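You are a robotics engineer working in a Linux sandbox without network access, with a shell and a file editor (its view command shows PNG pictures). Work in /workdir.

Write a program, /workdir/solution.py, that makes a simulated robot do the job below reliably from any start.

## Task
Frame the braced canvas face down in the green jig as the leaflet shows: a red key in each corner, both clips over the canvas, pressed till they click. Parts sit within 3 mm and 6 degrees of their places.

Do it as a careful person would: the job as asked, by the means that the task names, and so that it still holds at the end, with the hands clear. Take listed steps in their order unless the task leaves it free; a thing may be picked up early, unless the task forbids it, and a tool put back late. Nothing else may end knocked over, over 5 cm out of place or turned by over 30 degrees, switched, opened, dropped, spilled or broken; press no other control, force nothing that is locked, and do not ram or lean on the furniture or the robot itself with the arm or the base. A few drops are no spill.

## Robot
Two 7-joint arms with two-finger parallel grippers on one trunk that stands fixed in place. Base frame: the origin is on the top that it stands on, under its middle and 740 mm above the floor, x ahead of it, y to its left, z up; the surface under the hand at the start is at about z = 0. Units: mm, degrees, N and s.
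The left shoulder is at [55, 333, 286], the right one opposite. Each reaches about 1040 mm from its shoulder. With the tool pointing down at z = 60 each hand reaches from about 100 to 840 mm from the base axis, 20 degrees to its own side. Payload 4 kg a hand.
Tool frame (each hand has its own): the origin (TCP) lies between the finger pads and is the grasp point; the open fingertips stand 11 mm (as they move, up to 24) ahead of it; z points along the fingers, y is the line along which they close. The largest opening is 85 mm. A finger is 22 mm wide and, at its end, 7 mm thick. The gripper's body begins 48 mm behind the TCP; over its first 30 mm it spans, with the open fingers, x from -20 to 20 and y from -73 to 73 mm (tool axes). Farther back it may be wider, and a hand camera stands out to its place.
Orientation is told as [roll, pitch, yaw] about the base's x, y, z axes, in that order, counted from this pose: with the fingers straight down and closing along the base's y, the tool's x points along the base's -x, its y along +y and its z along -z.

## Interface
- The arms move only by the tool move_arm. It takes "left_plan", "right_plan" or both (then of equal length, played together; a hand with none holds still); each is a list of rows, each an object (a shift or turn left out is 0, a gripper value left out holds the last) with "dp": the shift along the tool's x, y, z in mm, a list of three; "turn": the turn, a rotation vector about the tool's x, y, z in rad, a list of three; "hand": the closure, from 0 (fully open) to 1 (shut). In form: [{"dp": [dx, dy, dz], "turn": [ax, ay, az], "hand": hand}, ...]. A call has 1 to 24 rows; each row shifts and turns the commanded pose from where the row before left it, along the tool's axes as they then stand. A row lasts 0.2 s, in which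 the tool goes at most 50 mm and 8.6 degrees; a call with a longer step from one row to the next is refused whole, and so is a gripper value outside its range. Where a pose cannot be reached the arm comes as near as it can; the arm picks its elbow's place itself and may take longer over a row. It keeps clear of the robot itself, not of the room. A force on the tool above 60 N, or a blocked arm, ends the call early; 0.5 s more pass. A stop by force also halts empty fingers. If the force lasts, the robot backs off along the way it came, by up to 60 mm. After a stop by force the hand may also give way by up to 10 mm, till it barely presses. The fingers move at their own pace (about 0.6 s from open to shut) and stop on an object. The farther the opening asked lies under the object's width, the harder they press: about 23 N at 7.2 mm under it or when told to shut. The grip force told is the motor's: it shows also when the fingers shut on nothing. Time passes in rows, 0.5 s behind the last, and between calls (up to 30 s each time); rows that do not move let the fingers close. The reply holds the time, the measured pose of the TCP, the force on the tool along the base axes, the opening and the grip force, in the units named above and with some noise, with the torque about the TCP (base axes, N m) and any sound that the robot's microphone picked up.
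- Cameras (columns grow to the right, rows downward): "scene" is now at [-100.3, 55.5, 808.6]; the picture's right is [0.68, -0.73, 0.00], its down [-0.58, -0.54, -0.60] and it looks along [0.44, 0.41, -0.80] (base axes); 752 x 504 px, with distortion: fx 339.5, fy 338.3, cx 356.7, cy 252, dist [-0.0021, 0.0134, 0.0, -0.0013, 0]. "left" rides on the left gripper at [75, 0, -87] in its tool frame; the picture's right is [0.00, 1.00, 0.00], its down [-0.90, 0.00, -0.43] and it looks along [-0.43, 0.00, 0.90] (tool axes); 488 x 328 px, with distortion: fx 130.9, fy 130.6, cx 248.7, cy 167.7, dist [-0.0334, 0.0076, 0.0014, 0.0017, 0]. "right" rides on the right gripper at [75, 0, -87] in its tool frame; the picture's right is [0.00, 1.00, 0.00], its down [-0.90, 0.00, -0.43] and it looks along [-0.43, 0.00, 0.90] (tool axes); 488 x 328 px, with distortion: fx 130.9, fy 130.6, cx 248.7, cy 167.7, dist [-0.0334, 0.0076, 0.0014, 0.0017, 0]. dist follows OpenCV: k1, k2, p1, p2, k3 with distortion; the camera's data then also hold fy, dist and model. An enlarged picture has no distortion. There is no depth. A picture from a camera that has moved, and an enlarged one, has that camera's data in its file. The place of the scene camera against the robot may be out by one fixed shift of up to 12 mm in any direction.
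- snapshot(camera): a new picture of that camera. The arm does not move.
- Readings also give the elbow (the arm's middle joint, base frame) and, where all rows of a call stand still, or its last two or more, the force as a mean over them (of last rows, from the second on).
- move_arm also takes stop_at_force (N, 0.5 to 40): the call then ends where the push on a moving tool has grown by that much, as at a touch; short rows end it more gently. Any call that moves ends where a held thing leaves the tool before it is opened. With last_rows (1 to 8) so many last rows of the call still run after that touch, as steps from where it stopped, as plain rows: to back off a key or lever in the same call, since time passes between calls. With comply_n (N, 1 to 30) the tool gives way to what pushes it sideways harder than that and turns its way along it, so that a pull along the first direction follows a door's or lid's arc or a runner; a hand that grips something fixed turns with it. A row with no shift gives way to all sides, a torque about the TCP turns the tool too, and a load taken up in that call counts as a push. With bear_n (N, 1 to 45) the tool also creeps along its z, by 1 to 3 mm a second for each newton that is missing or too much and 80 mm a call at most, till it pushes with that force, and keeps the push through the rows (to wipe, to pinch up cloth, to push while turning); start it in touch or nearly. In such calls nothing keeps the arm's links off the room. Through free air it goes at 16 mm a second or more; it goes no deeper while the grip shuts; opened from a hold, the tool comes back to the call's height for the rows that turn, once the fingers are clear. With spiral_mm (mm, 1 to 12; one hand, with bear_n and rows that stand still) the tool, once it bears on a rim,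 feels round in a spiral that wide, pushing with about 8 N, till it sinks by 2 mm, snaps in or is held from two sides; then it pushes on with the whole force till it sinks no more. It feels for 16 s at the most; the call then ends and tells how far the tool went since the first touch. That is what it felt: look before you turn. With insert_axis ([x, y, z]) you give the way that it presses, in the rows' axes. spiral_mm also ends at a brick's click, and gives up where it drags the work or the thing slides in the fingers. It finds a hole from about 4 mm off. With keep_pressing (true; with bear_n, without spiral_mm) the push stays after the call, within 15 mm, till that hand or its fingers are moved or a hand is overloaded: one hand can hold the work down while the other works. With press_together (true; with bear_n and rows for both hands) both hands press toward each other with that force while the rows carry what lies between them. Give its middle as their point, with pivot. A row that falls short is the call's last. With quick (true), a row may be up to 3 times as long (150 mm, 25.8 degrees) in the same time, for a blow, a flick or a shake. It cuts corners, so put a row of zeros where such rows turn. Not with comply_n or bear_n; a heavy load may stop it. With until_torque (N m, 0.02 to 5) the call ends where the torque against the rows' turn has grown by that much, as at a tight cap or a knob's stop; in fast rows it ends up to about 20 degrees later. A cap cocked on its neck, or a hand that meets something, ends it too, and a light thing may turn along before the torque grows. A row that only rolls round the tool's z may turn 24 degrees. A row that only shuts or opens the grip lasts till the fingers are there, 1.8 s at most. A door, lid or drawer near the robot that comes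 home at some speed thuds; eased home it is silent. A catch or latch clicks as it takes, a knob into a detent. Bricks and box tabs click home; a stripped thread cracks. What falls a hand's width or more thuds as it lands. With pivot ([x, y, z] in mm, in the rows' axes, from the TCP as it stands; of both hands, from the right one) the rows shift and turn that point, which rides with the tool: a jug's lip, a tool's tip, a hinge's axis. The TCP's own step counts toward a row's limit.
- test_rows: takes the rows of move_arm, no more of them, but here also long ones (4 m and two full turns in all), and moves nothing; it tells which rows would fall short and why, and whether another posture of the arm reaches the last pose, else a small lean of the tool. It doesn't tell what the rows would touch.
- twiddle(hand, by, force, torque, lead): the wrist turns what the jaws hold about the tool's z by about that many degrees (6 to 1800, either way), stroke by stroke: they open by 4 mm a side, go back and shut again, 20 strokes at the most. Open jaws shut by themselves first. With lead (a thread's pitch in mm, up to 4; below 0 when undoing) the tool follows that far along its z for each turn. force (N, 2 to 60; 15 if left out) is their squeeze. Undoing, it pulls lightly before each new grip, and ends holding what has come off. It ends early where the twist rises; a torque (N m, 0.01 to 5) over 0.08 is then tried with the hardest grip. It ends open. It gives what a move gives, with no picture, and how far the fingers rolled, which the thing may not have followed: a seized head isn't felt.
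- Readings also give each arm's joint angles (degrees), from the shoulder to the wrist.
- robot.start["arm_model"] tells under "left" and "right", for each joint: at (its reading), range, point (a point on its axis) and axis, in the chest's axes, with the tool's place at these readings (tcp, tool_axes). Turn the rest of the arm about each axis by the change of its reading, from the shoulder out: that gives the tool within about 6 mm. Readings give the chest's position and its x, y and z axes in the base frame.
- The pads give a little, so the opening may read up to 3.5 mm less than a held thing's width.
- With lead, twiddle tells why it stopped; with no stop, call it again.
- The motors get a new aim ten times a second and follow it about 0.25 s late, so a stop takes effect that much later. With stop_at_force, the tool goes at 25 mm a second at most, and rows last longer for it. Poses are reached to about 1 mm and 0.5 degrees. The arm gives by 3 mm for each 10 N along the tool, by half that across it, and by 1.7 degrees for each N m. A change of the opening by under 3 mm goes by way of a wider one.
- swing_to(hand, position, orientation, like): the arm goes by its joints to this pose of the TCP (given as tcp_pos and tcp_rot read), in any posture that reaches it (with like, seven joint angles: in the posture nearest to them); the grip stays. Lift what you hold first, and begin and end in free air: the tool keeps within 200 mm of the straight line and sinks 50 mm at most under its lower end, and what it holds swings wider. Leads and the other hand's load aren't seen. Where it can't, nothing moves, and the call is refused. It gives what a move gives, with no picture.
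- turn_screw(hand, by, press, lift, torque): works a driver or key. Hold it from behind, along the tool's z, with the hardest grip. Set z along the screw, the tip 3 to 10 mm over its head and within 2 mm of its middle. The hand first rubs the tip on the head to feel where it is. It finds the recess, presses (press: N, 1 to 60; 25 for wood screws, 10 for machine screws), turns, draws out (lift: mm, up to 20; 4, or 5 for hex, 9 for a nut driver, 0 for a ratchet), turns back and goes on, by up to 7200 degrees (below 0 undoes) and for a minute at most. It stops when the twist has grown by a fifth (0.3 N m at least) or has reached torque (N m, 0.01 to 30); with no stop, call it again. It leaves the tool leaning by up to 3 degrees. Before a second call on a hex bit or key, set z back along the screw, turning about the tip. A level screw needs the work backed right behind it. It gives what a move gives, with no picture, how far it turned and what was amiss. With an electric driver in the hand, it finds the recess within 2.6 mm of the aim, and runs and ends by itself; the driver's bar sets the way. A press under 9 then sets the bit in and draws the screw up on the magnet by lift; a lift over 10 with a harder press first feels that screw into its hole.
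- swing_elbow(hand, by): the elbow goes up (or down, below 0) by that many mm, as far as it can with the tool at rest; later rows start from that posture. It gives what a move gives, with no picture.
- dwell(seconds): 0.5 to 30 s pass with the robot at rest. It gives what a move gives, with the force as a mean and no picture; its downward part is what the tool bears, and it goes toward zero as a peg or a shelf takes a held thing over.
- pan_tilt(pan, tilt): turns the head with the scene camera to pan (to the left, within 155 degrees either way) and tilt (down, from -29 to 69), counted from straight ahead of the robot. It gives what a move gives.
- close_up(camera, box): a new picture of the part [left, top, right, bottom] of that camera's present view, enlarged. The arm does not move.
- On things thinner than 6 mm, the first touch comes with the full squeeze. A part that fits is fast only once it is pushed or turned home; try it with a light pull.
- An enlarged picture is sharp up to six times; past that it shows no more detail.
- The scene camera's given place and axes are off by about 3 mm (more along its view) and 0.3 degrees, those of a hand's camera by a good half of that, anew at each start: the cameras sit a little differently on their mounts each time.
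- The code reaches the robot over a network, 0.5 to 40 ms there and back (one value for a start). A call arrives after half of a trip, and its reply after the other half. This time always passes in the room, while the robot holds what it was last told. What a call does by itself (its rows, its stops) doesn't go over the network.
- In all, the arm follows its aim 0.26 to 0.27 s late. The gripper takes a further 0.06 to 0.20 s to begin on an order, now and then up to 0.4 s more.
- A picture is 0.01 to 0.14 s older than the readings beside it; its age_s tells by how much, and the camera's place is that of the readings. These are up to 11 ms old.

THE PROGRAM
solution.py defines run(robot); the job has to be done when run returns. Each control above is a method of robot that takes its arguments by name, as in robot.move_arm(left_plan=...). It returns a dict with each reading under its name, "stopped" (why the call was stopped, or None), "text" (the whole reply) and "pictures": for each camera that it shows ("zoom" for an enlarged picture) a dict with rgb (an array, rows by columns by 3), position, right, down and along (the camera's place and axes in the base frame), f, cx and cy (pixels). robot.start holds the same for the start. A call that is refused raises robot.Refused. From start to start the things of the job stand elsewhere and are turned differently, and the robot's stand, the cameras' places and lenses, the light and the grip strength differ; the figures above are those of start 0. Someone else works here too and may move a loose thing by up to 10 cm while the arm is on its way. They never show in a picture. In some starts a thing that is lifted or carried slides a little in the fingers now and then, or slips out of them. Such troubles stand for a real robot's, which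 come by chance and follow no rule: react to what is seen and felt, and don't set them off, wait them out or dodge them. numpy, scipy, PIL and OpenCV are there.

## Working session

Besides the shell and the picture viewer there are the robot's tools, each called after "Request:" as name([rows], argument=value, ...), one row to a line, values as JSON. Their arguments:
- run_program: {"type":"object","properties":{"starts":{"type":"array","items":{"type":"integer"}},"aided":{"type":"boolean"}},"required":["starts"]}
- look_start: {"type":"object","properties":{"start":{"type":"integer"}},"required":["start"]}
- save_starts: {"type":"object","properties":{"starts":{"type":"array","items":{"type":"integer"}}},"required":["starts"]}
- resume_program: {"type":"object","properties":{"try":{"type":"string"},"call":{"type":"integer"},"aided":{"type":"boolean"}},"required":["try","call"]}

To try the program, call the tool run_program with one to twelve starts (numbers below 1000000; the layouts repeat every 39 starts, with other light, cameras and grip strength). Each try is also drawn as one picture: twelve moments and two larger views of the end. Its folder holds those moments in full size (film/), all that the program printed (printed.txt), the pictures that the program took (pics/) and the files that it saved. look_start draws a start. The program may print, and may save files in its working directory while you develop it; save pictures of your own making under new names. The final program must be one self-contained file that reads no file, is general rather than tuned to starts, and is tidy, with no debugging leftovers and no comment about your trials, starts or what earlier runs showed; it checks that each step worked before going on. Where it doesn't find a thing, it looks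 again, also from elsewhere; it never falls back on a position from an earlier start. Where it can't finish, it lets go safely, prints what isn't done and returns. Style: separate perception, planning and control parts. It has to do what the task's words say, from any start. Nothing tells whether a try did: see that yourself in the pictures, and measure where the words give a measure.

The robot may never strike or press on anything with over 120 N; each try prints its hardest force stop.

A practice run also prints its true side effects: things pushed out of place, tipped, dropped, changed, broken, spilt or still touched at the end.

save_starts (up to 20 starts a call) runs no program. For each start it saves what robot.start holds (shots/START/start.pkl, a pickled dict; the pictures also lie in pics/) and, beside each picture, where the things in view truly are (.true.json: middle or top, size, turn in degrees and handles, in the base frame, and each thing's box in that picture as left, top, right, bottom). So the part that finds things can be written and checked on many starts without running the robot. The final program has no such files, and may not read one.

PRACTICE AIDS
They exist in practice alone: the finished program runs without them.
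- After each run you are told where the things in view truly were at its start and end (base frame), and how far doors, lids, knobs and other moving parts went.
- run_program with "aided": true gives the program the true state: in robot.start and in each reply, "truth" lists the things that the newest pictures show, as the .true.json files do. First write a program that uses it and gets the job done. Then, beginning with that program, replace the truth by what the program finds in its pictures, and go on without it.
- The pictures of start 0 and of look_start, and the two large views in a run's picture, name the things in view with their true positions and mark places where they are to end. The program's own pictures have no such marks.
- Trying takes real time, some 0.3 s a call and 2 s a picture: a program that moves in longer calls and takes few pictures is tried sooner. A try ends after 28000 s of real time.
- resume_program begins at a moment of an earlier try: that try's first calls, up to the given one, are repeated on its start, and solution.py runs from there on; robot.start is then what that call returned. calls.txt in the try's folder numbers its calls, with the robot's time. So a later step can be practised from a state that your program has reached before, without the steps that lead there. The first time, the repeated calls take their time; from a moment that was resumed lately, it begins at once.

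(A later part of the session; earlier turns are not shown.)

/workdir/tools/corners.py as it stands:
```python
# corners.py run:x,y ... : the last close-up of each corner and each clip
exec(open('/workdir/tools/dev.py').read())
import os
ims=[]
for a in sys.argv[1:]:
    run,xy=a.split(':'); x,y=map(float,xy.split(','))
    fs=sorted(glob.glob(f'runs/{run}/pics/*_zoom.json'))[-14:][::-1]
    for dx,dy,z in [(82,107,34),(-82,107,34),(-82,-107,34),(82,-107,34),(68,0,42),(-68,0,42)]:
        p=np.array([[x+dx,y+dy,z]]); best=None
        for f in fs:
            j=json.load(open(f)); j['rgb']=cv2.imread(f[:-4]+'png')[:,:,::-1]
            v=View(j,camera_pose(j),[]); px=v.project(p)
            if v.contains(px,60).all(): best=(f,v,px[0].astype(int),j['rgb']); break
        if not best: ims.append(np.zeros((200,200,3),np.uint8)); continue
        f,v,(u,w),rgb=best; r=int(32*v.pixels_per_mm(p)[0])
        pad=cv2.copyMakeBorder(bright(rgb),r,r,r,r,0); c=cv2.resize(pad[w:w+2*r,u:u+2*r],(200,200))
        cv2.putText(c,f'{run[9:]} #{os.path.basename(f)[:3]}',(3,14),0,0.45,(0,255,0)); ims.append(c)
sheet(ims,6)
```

View /workdir/view/a.png

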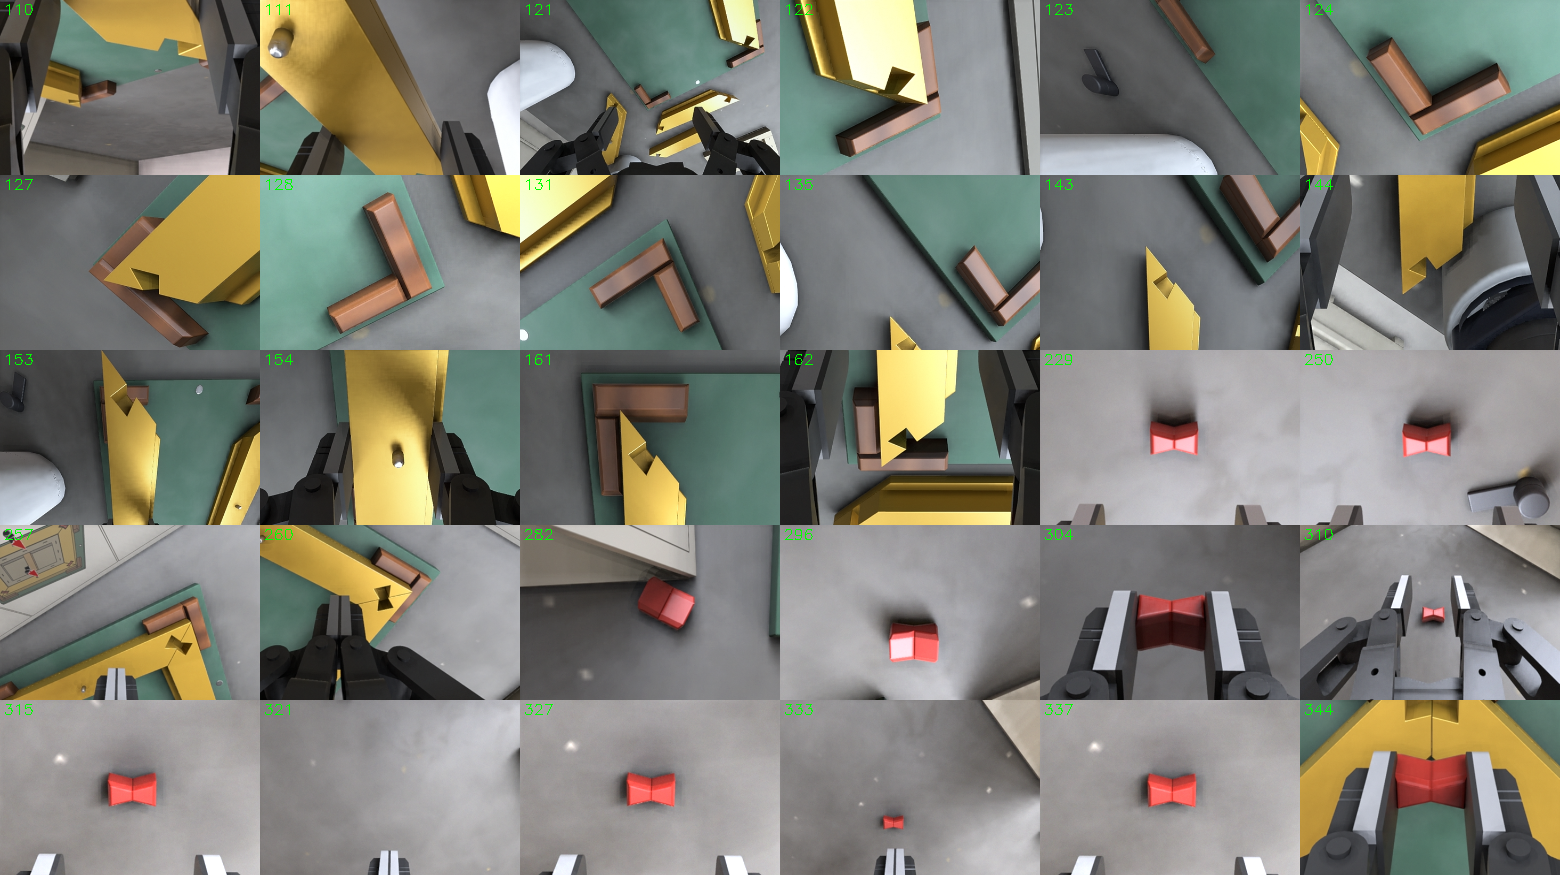

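Request:
run_program(starts=[1026,1027,1029,1030,1032,1035,1036,1037,1038,1039,1041,1042])

```text
start 1026: the program ran to its end; ended at 416 s after 324 calls; force stops 0; side effects: none; picture: runs/054_start1026/film.png
truly, at the start (base frame, mm): long frame moulding middle [224.0, 491.0, 15.0], turned -4.0 degrees; butterfly key middle [165.0, 741.0, 8.0], turned 165.0 degrees; short frame moulding middle [288.0, 86.0, 11.0], turned -178.0 degrees; butterfly key middle [115.0, 759.0, 8.0], turned -19.0 degrees; long frame moulding middle [297.0, 597.0, 15.0], turned -5.0 degrees; butterfly key middle [440.0, 679.0, 8.0], turned -139.0 degrees; short frame moulding middle [275.0, 16.0, 11.0], turned 180.0 degrees; butterfly key middle [55.0, 648.0, 8.0], turned 94.0 degrees; braced canvas middle [217.0, -110.0, 8.0], turned 88.0 degrees; canvas clip middle [432.0, 728.0, 8.0], turned 87.0 degrees; canvas clip middle [342.0, 799.0, 8.0], turned 136.0 degrees; picture frame leaflet middle [578.0, 375.0, 133.0], turned -83.0 degrees; square pot rim middle [230.0, -263.0, 9.0], turned -90.0 degrees
truly, at the end (base frame, mm): long frame moulding middle [217.0, 300.0, 27.0], turned -90.0 degrees; butterfly key middle [377.0, 193.0, 26.0], turned 45.0 degrees; short frame moulding middle [295.0, 404.0, 23.0], turned 180.0 degrees; butterfly key middle [213.0, 193.0, 26.0], turned 131.0 degrees; long frame moulding middle [374.0, 300.0, 27.0], turned 90.0 degrees; butterfly key middle [377.0, 408.0, 26.0], turned 135.0 degrees; short frame moulding middle [295.0, 195.0, 23.0], turned 0.0 degrees; butterfly key middle [214.0, 407.0, 26.0], turned 45.0 degrees; braced canvas middle [295.0, 299.0, 26.0], turned 90.0 degrees; canvas clip middle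 [363.0, 300.0, 42.0], turned 90.0 degrees; canvas clip middle [228.0, 300.0, 42.0], turned -90.0 degrees
Setback: the fingers closed to 0 mm at a key
Setback: a key is not where it was seen
The frame is finished.

start 1027: the program ran to its end; ended at 421 s after 313 calls; force stops 0; side effects: none; picture: runs/054_start1027/film.png
truly, at the start (base frame, mm): long frame moulding middle [338.0, 181.0, 15.0], turned -4.0 degrees; butterfly key middle [153.0, 95.0, 8.0], turned -7.0 degrees; short frame moulding middle [365.0, -204.0, 11.0], turned -170.0 degrees; butterfly key middle [319.0, 474.0, 8.0], turned -76.0 degrees; long frame moulding middle [303.0, 305.0, 15.0], turned 1.0 degrees; butterfly key middle [202.0, 357.0, 8.0], turned 160.0 degrees; short frame moulding middle [245.0, -286.0, 11.0], turned -178.0 degrees; butterfly key middle [276.0, 372.0, 8.0], turned 146.0 degrees; braced canvas middle [287.0, -409.0, 8.0], turned -166.0 degrees; canvas clip middle [91.0, 251.0, 8.0], turned 119.0 degrees; canvas clip middle [377.0, 382.0, 8.0], turned 29.0 degrees; picture frame leaflet middle [609.0, 71.0, 133.0], turned -87.0 degrees
truly, at the end (base frame, mm): long frame moulding middle [374.0, 0.0, 27.0], turned 90.0 degrees; butterfly key middle [213.0, -108.0, 26.0], turned -44.0 degrees; short frame moulding middle [295.0, 104.0, 23.0], turned -180.0 degrees; butterfly key middle [376.0, -108.0, 26.0], turned -135.0 degrees; long frame moulding middle [216.0, -1.0, 27.0], turned -90.0 degrees; butterfly key middle [213.0, 107.0, 26.0], turned -135.0 degrees; short frame moulding middle [295.0, -104.0, 23.0], turned 0.0 degrees; butterfly key middle [377.0, 107.0, 26.0], turned 135.0 degrees; braced canvas middle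 [294.0, -1.0, 26.0], turned -90.0 degrees; canvas clip middle [363.0, 0.0, 42.0], turned 90.0 degrees; canvas clip middle [227.0, -1.0, 42.0], turned -89.0 degrees
Setback: the fingers closed to 0 mm at a long moulding
Setback: a long moulding is not where it was seen
The frame is finished.

start 1029: the program ran to its end; ended at 469 s after 354 calls; force stops 0; side effects: none; picture: runs/054_start1029/film.png
truly, at the start (base frame, mm): long frame moulding middle [195.0, 518.0, 15.0], turned -4.0 degrees; butterfly key middle [147.0, 613.0, 8.0], turned 49.0 degrees; short frame moulding middle [100.0, 110.0, 11.0], turned -9.0 degrees; butterfly key middle [307.0, 818.0, 8.0], turned 61.0 degrees; long frame moulding middle [300.0, 583.0, 15.0], turned 0.0 degrees; butterfly key middle [67.0, 700.0, 8.0], turned 87.0 degrees; short frame moulding middle [177.0, 20.0, 11.0], turned 3.0 degrees; butterfly key middle [466.0, 681.0, 8.0], turned 39.0 degrees; braced canvas middle [203.0, -98.0, 8.0], turned 10.0 degrees; canvas clip middle [66.0, 627.0, 8.0], turned 130.0 degrees; canvas clip middle [289.0, 734.0, 8.0], turned -12.0 degrees; picture frame leaflet middle [536.0, 219.0, 133.0], turned -97.0 degrees
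truly, at the end (base frame, mm): long frame moulding middle [217.0, 300.0, 27.0], turned -90.0 degrees; butterfly key middle [377.0, 193.0, 26.0], turned -136.0 degrees; short frame moulding middle [296.0, 404.0, 23.0], turned 180.0 degrees; butterfly key middle [214.0, 193.0, 26.0], turned 136.0 degrees; long frame moulding middle [374.0, 300.0, 27.0], turned 90.0 degrees; butterfly key middle [214.0, 407.0, 26.0], turned 45.0 degrees; short frame moulding middle [295.0, 196.0, 23.0], turned 0.0 degrees; butterfly key middle [378.0, 407.0, 26.0], turned -47.0 degrees; braced canvas middle [296.0, 300.0, 26.0], turned 90.0 degrees; canvas clip middle [363.0, 300.0, 42.0], turned 89.0 degrees; canvas clip middle [228.0, 300.0, 42.0], turned -89.0 degrees
The frame is finished.

start 1030: the program ran to its end; ended at 383 s after 294 calls; force stops 0; side effects: none; picture: runs/054_start1030/film.png
truly, at the start (base frame, mm): long frame moulding middle [314.0, 601.0, 15.0], turned -6.0 degrees; butterfly key middle [160.0, 614.0, 8.0], turned 101.0 degrees; short frame moulding middle [314.0, 219.0, 11.0], turned -10.0 degrees; butterfly key middle [82.0, 736.0, 8.0], turned 155.0 degrees; long frame moulding middle [348.0, 711.0, 15.0], turned 17.0 degrees; butterfly key middle [155.0, 676.0, 8.0], turned -132.0 degrees; short frame moulding middle [385.0, 125.0, 11.0], turned -177.0 degrees; butterfly key middle [65.0, 455.0, 8.0], turned 59.0 degrees; braced canvas middle [217.0, -9.0, 8.0], turned 6.0 degrees; canvas clip middle [521.0, 706.0, 8.0], turned -61.0 degrees; canvas clip middle [130.0, 884.0, 8.0], turned 129.0 degrees; square pot rim middle [230.0, -163.0, 9.0], turned -90.0 degrees; grooved post middle [264.0, -269.0, 79.0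], turned 180.0 degrees; grooved post middle [206.0, -269.0, 79.0], turned 180.0 degrees; picture frame leaflet middle [562.0, 426.0, 133.0], turned -91.0 degrees; grooved post middle [264.0, -327.0, 79.0], turned 180.0 degrees
truly, at the end (base frame, mm): long frame moulding middle [217.0, 400.0, 27.0], turned -90.0 degrees; butterfly key middle [214.0, 507.0, 26.0], turned -135.0 degrees; short frame moulding middle [295.0, 297.0, 23.0], turned 0.0 degrees; butterfly key middle [377.0, 293.0, 26.0], turned 44.0 degrees; long frame moulding middle [374.0, 400.0, 27.0], turned 90.0 degrees; butterfly key middle [378.0, 507.0, 26.0], turned 135.0 degrees; short frame moulding middle [295.0, 504.0, 23.0], turned -180.0 degrees; butterfly key middle [213.0, 293.0, 26.0], turned -45.0 degrees; braced canvas middle [295.0, 401.0, 26.0], turned 90.0 degrees; canvas clip middle [228.0, 400.0, 42.0], turned -89.0 degrees; canvas clip middle [363.0, 400.0, 42.0], turned 90.0 degrees
The frame is finished.

start 1032: the program ran to its end; ended at 412 s after 307 calls; force stops 0; side effects: none; picture: runs/054_start1032/film.png
truly, at the start (base frame, mm): long frame moulding middle [508.0, 356.0, 15.0], turned -44.0 degrees; butterfly key middle [381.0, 509.0, 8.0], turned 142.0 degrees; short frame moulding middle [187.0, 111.0, 11.0], turned 136.0 degrees; butterfly key middle [645.0, 403.0, 8.0], turned -47.0 degrees; long frame moulding middle [558.0, 411.0, 15.0], turned -43.0 degrees; butterfly key middle [670.0, 589.0, 8.0], turned -171.0 degrees; short frame moulding middle [138.0, -20.0, 11.0], turned 138.0 degrees; butterfly key middle [566.0, 578.0, 8.0], turned 177.0 degrees; braced canvas middle [103.0, -139.0, 8.0], turned -46.0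 degrees; canvas clip middle [227.0, 398.0, 8.0], turned 91.0 degrees; canvas clip middle [437.0, 637.0, 8.0], turned -157.0 degrees; picture frame leaflet middle [561.0, 60.0, 133.0], turned -138.0 degrees
truly, at the end (base frame, mm): long frame moulding middle [405.0, 160.0, 27.0], turned 45.0 degrees; butterfly key middle [332.0, 82.0, 26.0], turned -1.0 degrees; short frame moulding middle [277.0, 142.0, 23.0], turned -45.0 degrees; butterfly key middle [484.0, 234.0, 26.0], turned -90.0 degrees; long frame moulding middle [295.0, 272.0, 27.0], turned -135.0 degrees; butterfly key middle [216.0, 198.0, 26.0], turned -90.0 degrees; short frame moulding middle [424.0, 289.0, 23.0], turned 135.0 degrees; butterfly key middle [368.0, 350.0, 26.0], turned -180.0 degrees; braced canvas middle [350.0, 216.0, 26.0], turned 45.0 degrees; canvas clip middle [302.0, 264.0, 42.0], turned -135.0 degrees; canvas clip middle [398.0, 168.0, 42.0], turned 45.0 degrees
The frame is finished.

start 1035: the program ran to its end; ended at 529 s after 372 calls; force stops 0; side effects: none; picture: runs/054_start1035/film.png
truly, at the start (base frame, mm): long frame moulding middle [307.0, 600.0, 15.0], turned 1.0 degrees; butterfly key middle [235.0, 839.0, 8.0], turned 17.0 degrees; short frame moulding middle [145.0, 215.0, 11.0], turned 169.0 degrees; butterfly key middle [147.0, 532.0, 8.0], turned -98.0 degrees; long frame moulding middle [67.0, 692.0, 15.0], turned 3.0 degrees; butterfly key middle [273.0, 675.0, 8.0], turned 54.0 degrees; short frame moulding middle [238.0, 134.0, 11.0], turned -177.0 degrees; butterfly key middle [430.0, 777.0, 8.0], turned 79.0 degrees; braced canvas middle [251.0, -19.0, 8.0], turned 1.0 degrees; canvas clip middle [281.0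, 749.0, 8.0], turned -169.0 degrees; canvas clip middle [260.0, 800.0, 8.0], turned -100.0 degrees; grooved post middle [264.0, -269.0, 79.0], turned 180.0 degrees; square pot rim middle [230.0, -163.0, 9.0], turned -90.0 degrees; grooved post middle [206.0, -269.0, 79.0], turned 180.0 degrees; grooved post middle [264.0, -327.0, 79.0], turned 180.0 degrees; grooved post middle [206.0, -327.0, 79.0], turned 180.0 degrees
truly, at the end (base frame, mm): long frame moulding middle [217.0, 401.0, 27.0], turned -90.0 degrees; butterfly key middle [377.0, 508.0, 26.0], turned -44.0 degrees; short frame moulding middle [295.0, 297.0, 23.0], turned 0.0 degrees; butterfly key middle [213.0, 294.0, 26.0], turned -44.0 degrees; long frame moulding middle [374.0, 401.0, 27.0], turned 90.0 degrees; butterfly key middle [214.0, 508.0, 26.0], turned 44.0 degrees; short frame moulding middle [295.0, 504.0, 23.0], turned -180.0 degrees; butterfly key middle [377.0, 293.0, 26.0], turned 44.0 degrees; braced canvas middle [295.0, 400.0, 26.0], turned 90.0 degrees; canvas clip middle [363.0, 401.0, 42.0], turned 90.0 degrees; canvas clip middle [228.0, 401.0, 42.0], turned -89.0 degrees
Setback: a clip is not where it was seen
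The frame is finished.

start 1036: the program ran to its end; ended at 451 s after 327 calls; force stops 0; side effects: none; picture: runs/054_start1036/film.png
truly, at the start (base frame, mm): long frame moulding middle [261.0, 183.0, 15.0], turned 9.0 degrees; butterfly key middle [345.0, 383.0, 8.0], turned -159.0 degrees; short frame moulding middle [245.0, -199.0, 11.0], turned 176.0 degrees; butterfly key middle [217.0, 326.0, 8.0], turned 1.0 degrees; long frame moulding middle [232.0, 530.0, 15.0], turned 13.0 degrees; butterfly key middle [121.0, 100.0, 8.0], turned 63.0 degrees; short frame moulding middle [332.0, -290.0, 11.0], turned -11.0 degrees; butterfly key middle [436.0, 276.0, 8.0], turned 74.0 degrees; braced canvas middle [249.0, -412.0, 8.0], turned -4.0 degrees; canvas clip middle [58.0, 193.0, 8.0], turned 147.0 degrees; canvas clip middle [304.0, 260.0, 8.0], turned -4.0 degrees; picture frame leaflet middle [595.0, -57.0, 133.0], turned -84.0 degrees
truly, at the end (base frame, mm): long frame moulding middle [217.0, 0.0, 27.0], turned -90.0 degrees; butterfly key middle [377.0, 108.0, 26.0], turned 136.0 degrees; short frame moulding middle [295.0, 104.0, 23.0], turned -180.0 degrees; butterfly key middle [214.0, -108.0, 26.0], turned -45.0 degrees; long frame moulding middle [374.0, 1.0, 27.0], turned 90.0 degrees; short frame moulding middle [296.0, -104.0, 23.0], turned 0.0 degrees; butterfly key middle [377.0, -107.0, 26.0], turned 47.0 degrees; braced canvas middle [297.0, 0.0, 26.0], turned 90.0 degrees; canvas clip middle [363.0, 1.0, 42.0], turned 90.0 degrees; canvas clip middle [228.0, 0.0, 42.0], turned -90.0 degrees
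Setback: the fingers closed to 0 mm at a clip
Setback: a clip is not where it was seen
The frame is finished.

start 1037: the program ran to its end; ended at 442 s after 313 calls; force stops 0; side effects: none; picture: runs/054_start1037/film.png
truly, at the start (base frame, mm): long frame moulding middle [290.0, 184.0, 15.0], turned 2.0 degrees; butterfly key middle [171.0, 345.0, 8.0], turned -41.0 degrees; short frame moulding middle [65.0, -139.0, 11.0], turned -169.0 degrees; butterfly key middle [243.0, 378.0, 8.0], turned -76.0 degrees; long frame moulding middle [295.0, 282.0, 15.0], turned -3.0 degrees; butterfly key middle [396.0, 386.0, 8.0], turned -136.0 degrees; short frame moulding middle [349.0, -268.0, 11.0], turned -180.0 degrees; butterfly key middle [442.0, 367.0, 8.0], turned -100.0 degrees; braced canvas middle [403.0, -424.0, 8.0], turned 33.0 degrees; canvas clip middle [347.0, 451.0, 8.0], turned -2.0 degrees; picture frame leaflet middle [596.0, 80.0, 133.0], turned -86.0 degrees
truly, at the end (base frame, mm): long frame moulding middle [373.0, 0.0, 27.0], turned 90.0 degrees; butterfly key middle [213.0, -107.0, 26.0], turned -45.0 degrees; short frame moulding middle [295.0, 103.0, 23.0], turned -180.0 degrees; butterfly key middle [213.0, 107.0, 26.0], turned -136.0 degrees; long frame moulding middle [216.0, -1.0, 27.0], turned -90.0 degrees; butterfly key middle [377.0, 107.0, 26.0], turned 136.0 degrees; short frame moulding middle [295.0, -105.0, 23.0], turned 0.0 degrees; butterfly key middle [376.0, -108.0, 26.0], turned -135.0 degrees; braced canvas middle [295.0, 0.0, 26.0], turned 91.0 degrees; canvas clip middle [362.0, 0.0, 42.0], turned 90.0 degrees; canvas clip middle [227.0, -1.0, 42.0], turned -90.0 degrees
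Setback: the fingers closed to 0 mm at a key
The frame is finished.

start 1038: the program ran to its end; ended at 509 s after 364 calls; force stops 0; side effects: none; picture: runs/054_start1038/film.png
truly, at the start (base frame, mm): long frame moulding middle [207.0, 496.0, 15.0], turned -171.0 degrees; butterfly key middle [156.0, 730.0, 8.0], turned -151.0 degrees; short frame moulding middle [122.0, 138.0, 11.0], turned -10.0 degrees; butterfly key middle [261.0, 758.0, 8.0], turned -118.0 degrees; long frame moulding middle [312.0, 585.0, 15.0], turned -4.0 degrees; butterfly key middle [149.0, 661.0, 8.0], turned -75.0 degrees; short frame moulding middle [200.0, 27.0, 11.0], turned 1.0 degrees; butterfly key middle [454.0, 268.0, 8.0], turned -149.0 degrees; braced canvas middle [316.0, -120.0, 8.0], turned -7.0 degrees; canvas clip middle [286.0, 682.0, 8.0], turned 77.0 degrees; canvas clip middle [365.0, 685.0, 8.0], turned 56.0 degrees; square pot rim middle [230.0, -263.0, 9.0], turned -90.0 degrees
truly, at the end (base frame, mm): long frame moulding middle [217.0, 299.0, 27.0], turned -90.0 degrees; butterfly key middle [377.0, 192.0, 26.0], turned 41.0 degrees; short frame moulding middle [295.0, 195.0, 23.0], turned 0.0 degrees; butterfly key middle [377.0, 406.0, 26.0], turned 135.0 degrees; long frame moulding middle [374.0, 299.0, 27.0], turned 90.0 degrees; butterfly key middle [214.0, 406.0, 26.0], turned -134.0 degrees; short frame moulding middle [295.0, 403.0, 23.0], turned -180.0 degrees; butterfly key middle [213.0, 192.0, 26.0], turned -45.0 degrees; braced canvas middle [296.0, 299.0, 26.0], turned 90.0 degrees; canvas clip middle [228.0, 299.0, 42.0], turned -91.0 degrees; canvas clip middle [363.0, 299.0, 42.0], turned 90.0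 degrees
Setback: the fingers came down on something at a long moulding
Setback: a long moulding is not where it was seen
Setback: stopped (left hand): the held thing left the tool; the commanded pose is now the measured one
The frame is finished.

start 1039: the program ran to its end; ended at 499 s after 336 calls; force stops 0; side effects: none; picture: runs/054_start1039/film.png
truly, at the start (base frame, mm): long frame moulding middle [113.0, -62.0, 15.0], turned -99.0 degrees; butterfly key middle [260.0, 405.0, 8.0], turned 19.0 degrees; short frame moulding middle [241.0, -303.0, 11.0], turned 176.0 degrees; butterfly key middle [215.0, 332.0, 8.0], turned -94.0 degrees; long frame moulding middle [139.0, 230.0, 15.0], turned 7.0 degrees; butterfly key middle [149.0, 339.0, 8.0], turned -36.0 degrees; short frame moulding middle [220.0, -387.0, 11.0], turned -175.0 degrees; butterfly key middle [349.0, 302.0, 8.0], turned 65.0 degrees; braced canvas middle [403.0, -515.0, 8.0], turned -12.0 degrees; canvas clip middle [324.0, 193.0, 8.0], turned 95.0 degrees; canvas clip middle [406.0, 353.0, 8.0], turned 173.0 degrees; picture frame leaflet middle [527.0, -44.0, 133.0], turned -82.0 degrees; grooved post middle [264.0, -769.0, 79.0], turned 180.0 degrees; square pot rim middle [230.0, -663.0, 9.0], turned -90.0 degrees; grooved post middle [206.0, -769.0, 79.0], turned 180.0 degrees; grooved post middle [264.0, -827.0, 79.0], turned 180.0 degrees
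truly, at the end (base frame, mm): long frame moulding middle [216.0, -101.0, 27.0], turned -90.0 degrees; butterfly key middle [375.0, -208.0, 26.0], turned 46.0 degrees; short frame moulding middle [295.0, 4.0, 23.0], turned -180.0 degrees; butterfly key middle [377.0, 7.0, 26.0], turned -46.0 degrees; long frame moulding middle [373.0, -100.0, 27.0], turned 90.0 degrees; butterfly key middle [212.0, -208.0, 26.0], turned -45.0 degrees; short frame moulding middle [294.0, -204.0, 23.0], turned 0.0 degrees; butterfly key middle [213.0, 7.0, 26.0], turned 44.0 degrees; braced canvas middle [293.0, -100.0, 26.0], turned 90.0 degrees; canvas clip middle [362.0, -100.0, 42.0], turned 90.0 degrees; canvas clip middle [227.0, -101.0, 42.0], turned -90.0 degrees
Setback: stopped in row 2 (right hand): the held thing left the tool; the commanded pose is now the measured one
The frame is finished.

start 1041: the program ran to its end; ended at 416 s after 313 calls; force stops 0; side effects: none; picture: runs/054_start1041/film.png
truly, at the start (base frame, mm): long frame moulding middle [60.0, 547.0, 15.0], turned -102.0 degrees; butterfly key middle [491.0, 737.0, 8.0], turned 117.0 degrees; short frame moulding middle [242.0, 306.0, 11.0], turned -10.0 degrees; butterfly key middle [242.0, 664.0, 8.0], turned 0.0 degrees; long frame moulding middle [204.0, 798.0, 15.0], turned -175.0 degrees; butterfly key middle [224.0, 910.0, 8.0], turned -66.0 degrees; short frame moulding middle [275.0, 216.0, 11.0], turned 180.0 degrees; butterfly key middle [475.0, 801.0, 8.0], turned 13.0 degrees; braced canvas middle [393.0, 73.0, 8.0], turned -113.0 degrees; canvas clip middle [226.0, 989.0, 8.0], turned 128.0 degrees; canvas clip middle [351.0, 868.0, 8.0], turned -172.0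 degrees; grooved post middle [264.0, -169.0, 79.0], turned 180.0 degrees; square pot rim middle [230.0, -63.0, 9.0], turned -90.0 degrees; grooved post middle [206.0, -169.0, 79.0], turned 180.0 degrees; picture frame leaflet middle [534.0, 439.0, 133.0], turned -101.0 degrees; grooved post middle [264.0, -227.0, 79.0], turned 180.0 degrees
truly, at the end (base frame, mm): long frame moulding middle [216.0, 499.0, 27.0], turned -90.0 degrees; butterfly key middle [214.0, 392.0, 26.0], turned 137.0 degrees; short frame moulding middle [296.0, 395.0, 23.0], turned 0.0 degrees; butterfly key middle [377.0, 608.0, 26.0], turned -46.0 degrees; long frame moulding middle [374.0, 500.0, 27.0], turned 90.0 degrees; butterfly key middle [213.0, 607.0, 26.0], turned -136.0 degrees; short frame moulding middle [296.0, 604.0, 23.0], turned -180.0 degrees; butterfly key middle [378.0, 392.0, 26.0], turned 48.0 degrees; braced canvas middle [295.0, 500.0, 26.0], turned -90.0 degrees; canvas clip middle [227.0, 499.0, 42.0], turned -89.0 degrees; canvas clip middle [363.0, 500.0, 42.0], turned 90.0 degrees
The frame is finished.

start 1042: the program ran to its end; ended at 491 s after 353 calls; force stops 0; side effects: none; picture: runs/054_start1042/film.png
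truly, at the start (base frame, mm): long frame moulding middle [344.0, 353.0, 15.0], turned 17.0 degrees; butterfly key middle [-4.0, 164.0, 8.0], turned -147.0 degrees; short frame moulding middle [229.0, -238.0, 11.0], turned -178.0 degrees; butterfly key middle [92.0, 251.0, 8.0], turned 121.0 degrees; long frame moulding middle [241.0, 160.0, 15.0], turned 170.0 degrees; butterfly key middle [138.0, 325.0, 8.0], turned 92.0 degrees; short frame moulding middle [263.0, -338.0, 11.0], turned -172.0 degrees; butterfly key middle [-57.0, 94.0, 8.0], turned 84.0 degrees; braced canvas middle [212.0, -472.0, 8.0], turned -12.0 degrees; canvas clip middle [18.0, 88.0, 8.0], turned -70.0 degrees; canvas clip middle [194.0, 452.0, 8.0], turned 163.0 degrees; picture frame leaflet middle [504.0, -48.0, 133.0], turned -95.0 degrees
truly, at the end (base frame, mm): long frame moulding middle [117.0, -50.0, 27.0], turned -90.0 degrees; short frame moulding middle [194.0, 54.0, 23.0], turned -180.0 degrees; butterfly key middle [277.0, -157.0, 26.0], turned 47.0 degrees; long frame moulding middle [273.0, -49.0, 27.0], turned 90.0 degrees; butterfly key middle [114.0, -157.0, 26.0], turned 135.0 degrees; short frame moulding middle [195.0, -154.0, 23.0], turned 0.0 degrees; braced canvas middle [195.0, -49.0, 26.0], turned 90.0 degrees; canvas clip middle [262.0, -50.0, 42.0], turned 93.0 degrees
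The frame is finished.
```

```bash
cd /workdir; cmp solution.py tools/final_053.py && cmp solution.py runs/054_start1042/solution.py && echo same; python3 tools/corners.py 054_start1036:295,0 054_start1042:195,-50 054_start1038:295,300; grep -c "left the tool" runs/05[34]_*/printed.txt | grep -v ":0"; grep -H "came down\|did not go" runs/05[34]_*/printed.txt; grep -l "not where it was seen" runs/05[34]_*/printed.txt | wc -l
```

```text
same
runs/053_start1001/printed.txt:1
runs/053_start1019/printed.txt:4
runs/054_start1038/printed.txt:1
runs/054_start1039/printed.txt:1
runs/053_start1019/printed.txt:Setback: a short moulding did not go into its place
runs/054_start1038/printed.txt:Setback: the fingers came down on something at a long moulding
9
```

View /workdir/view/a.png

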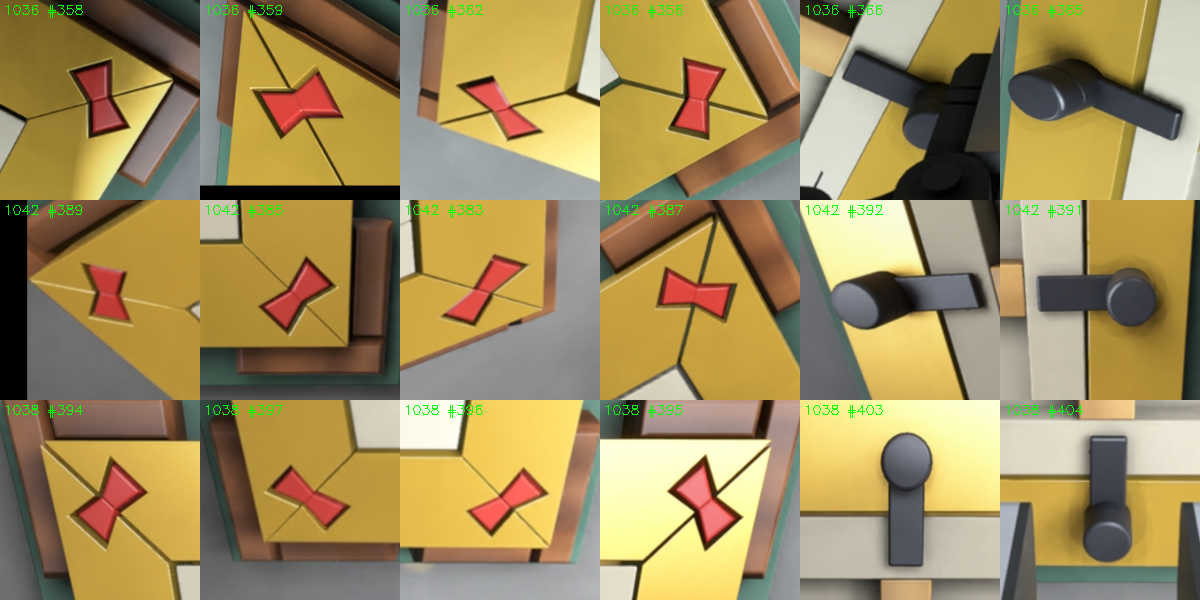

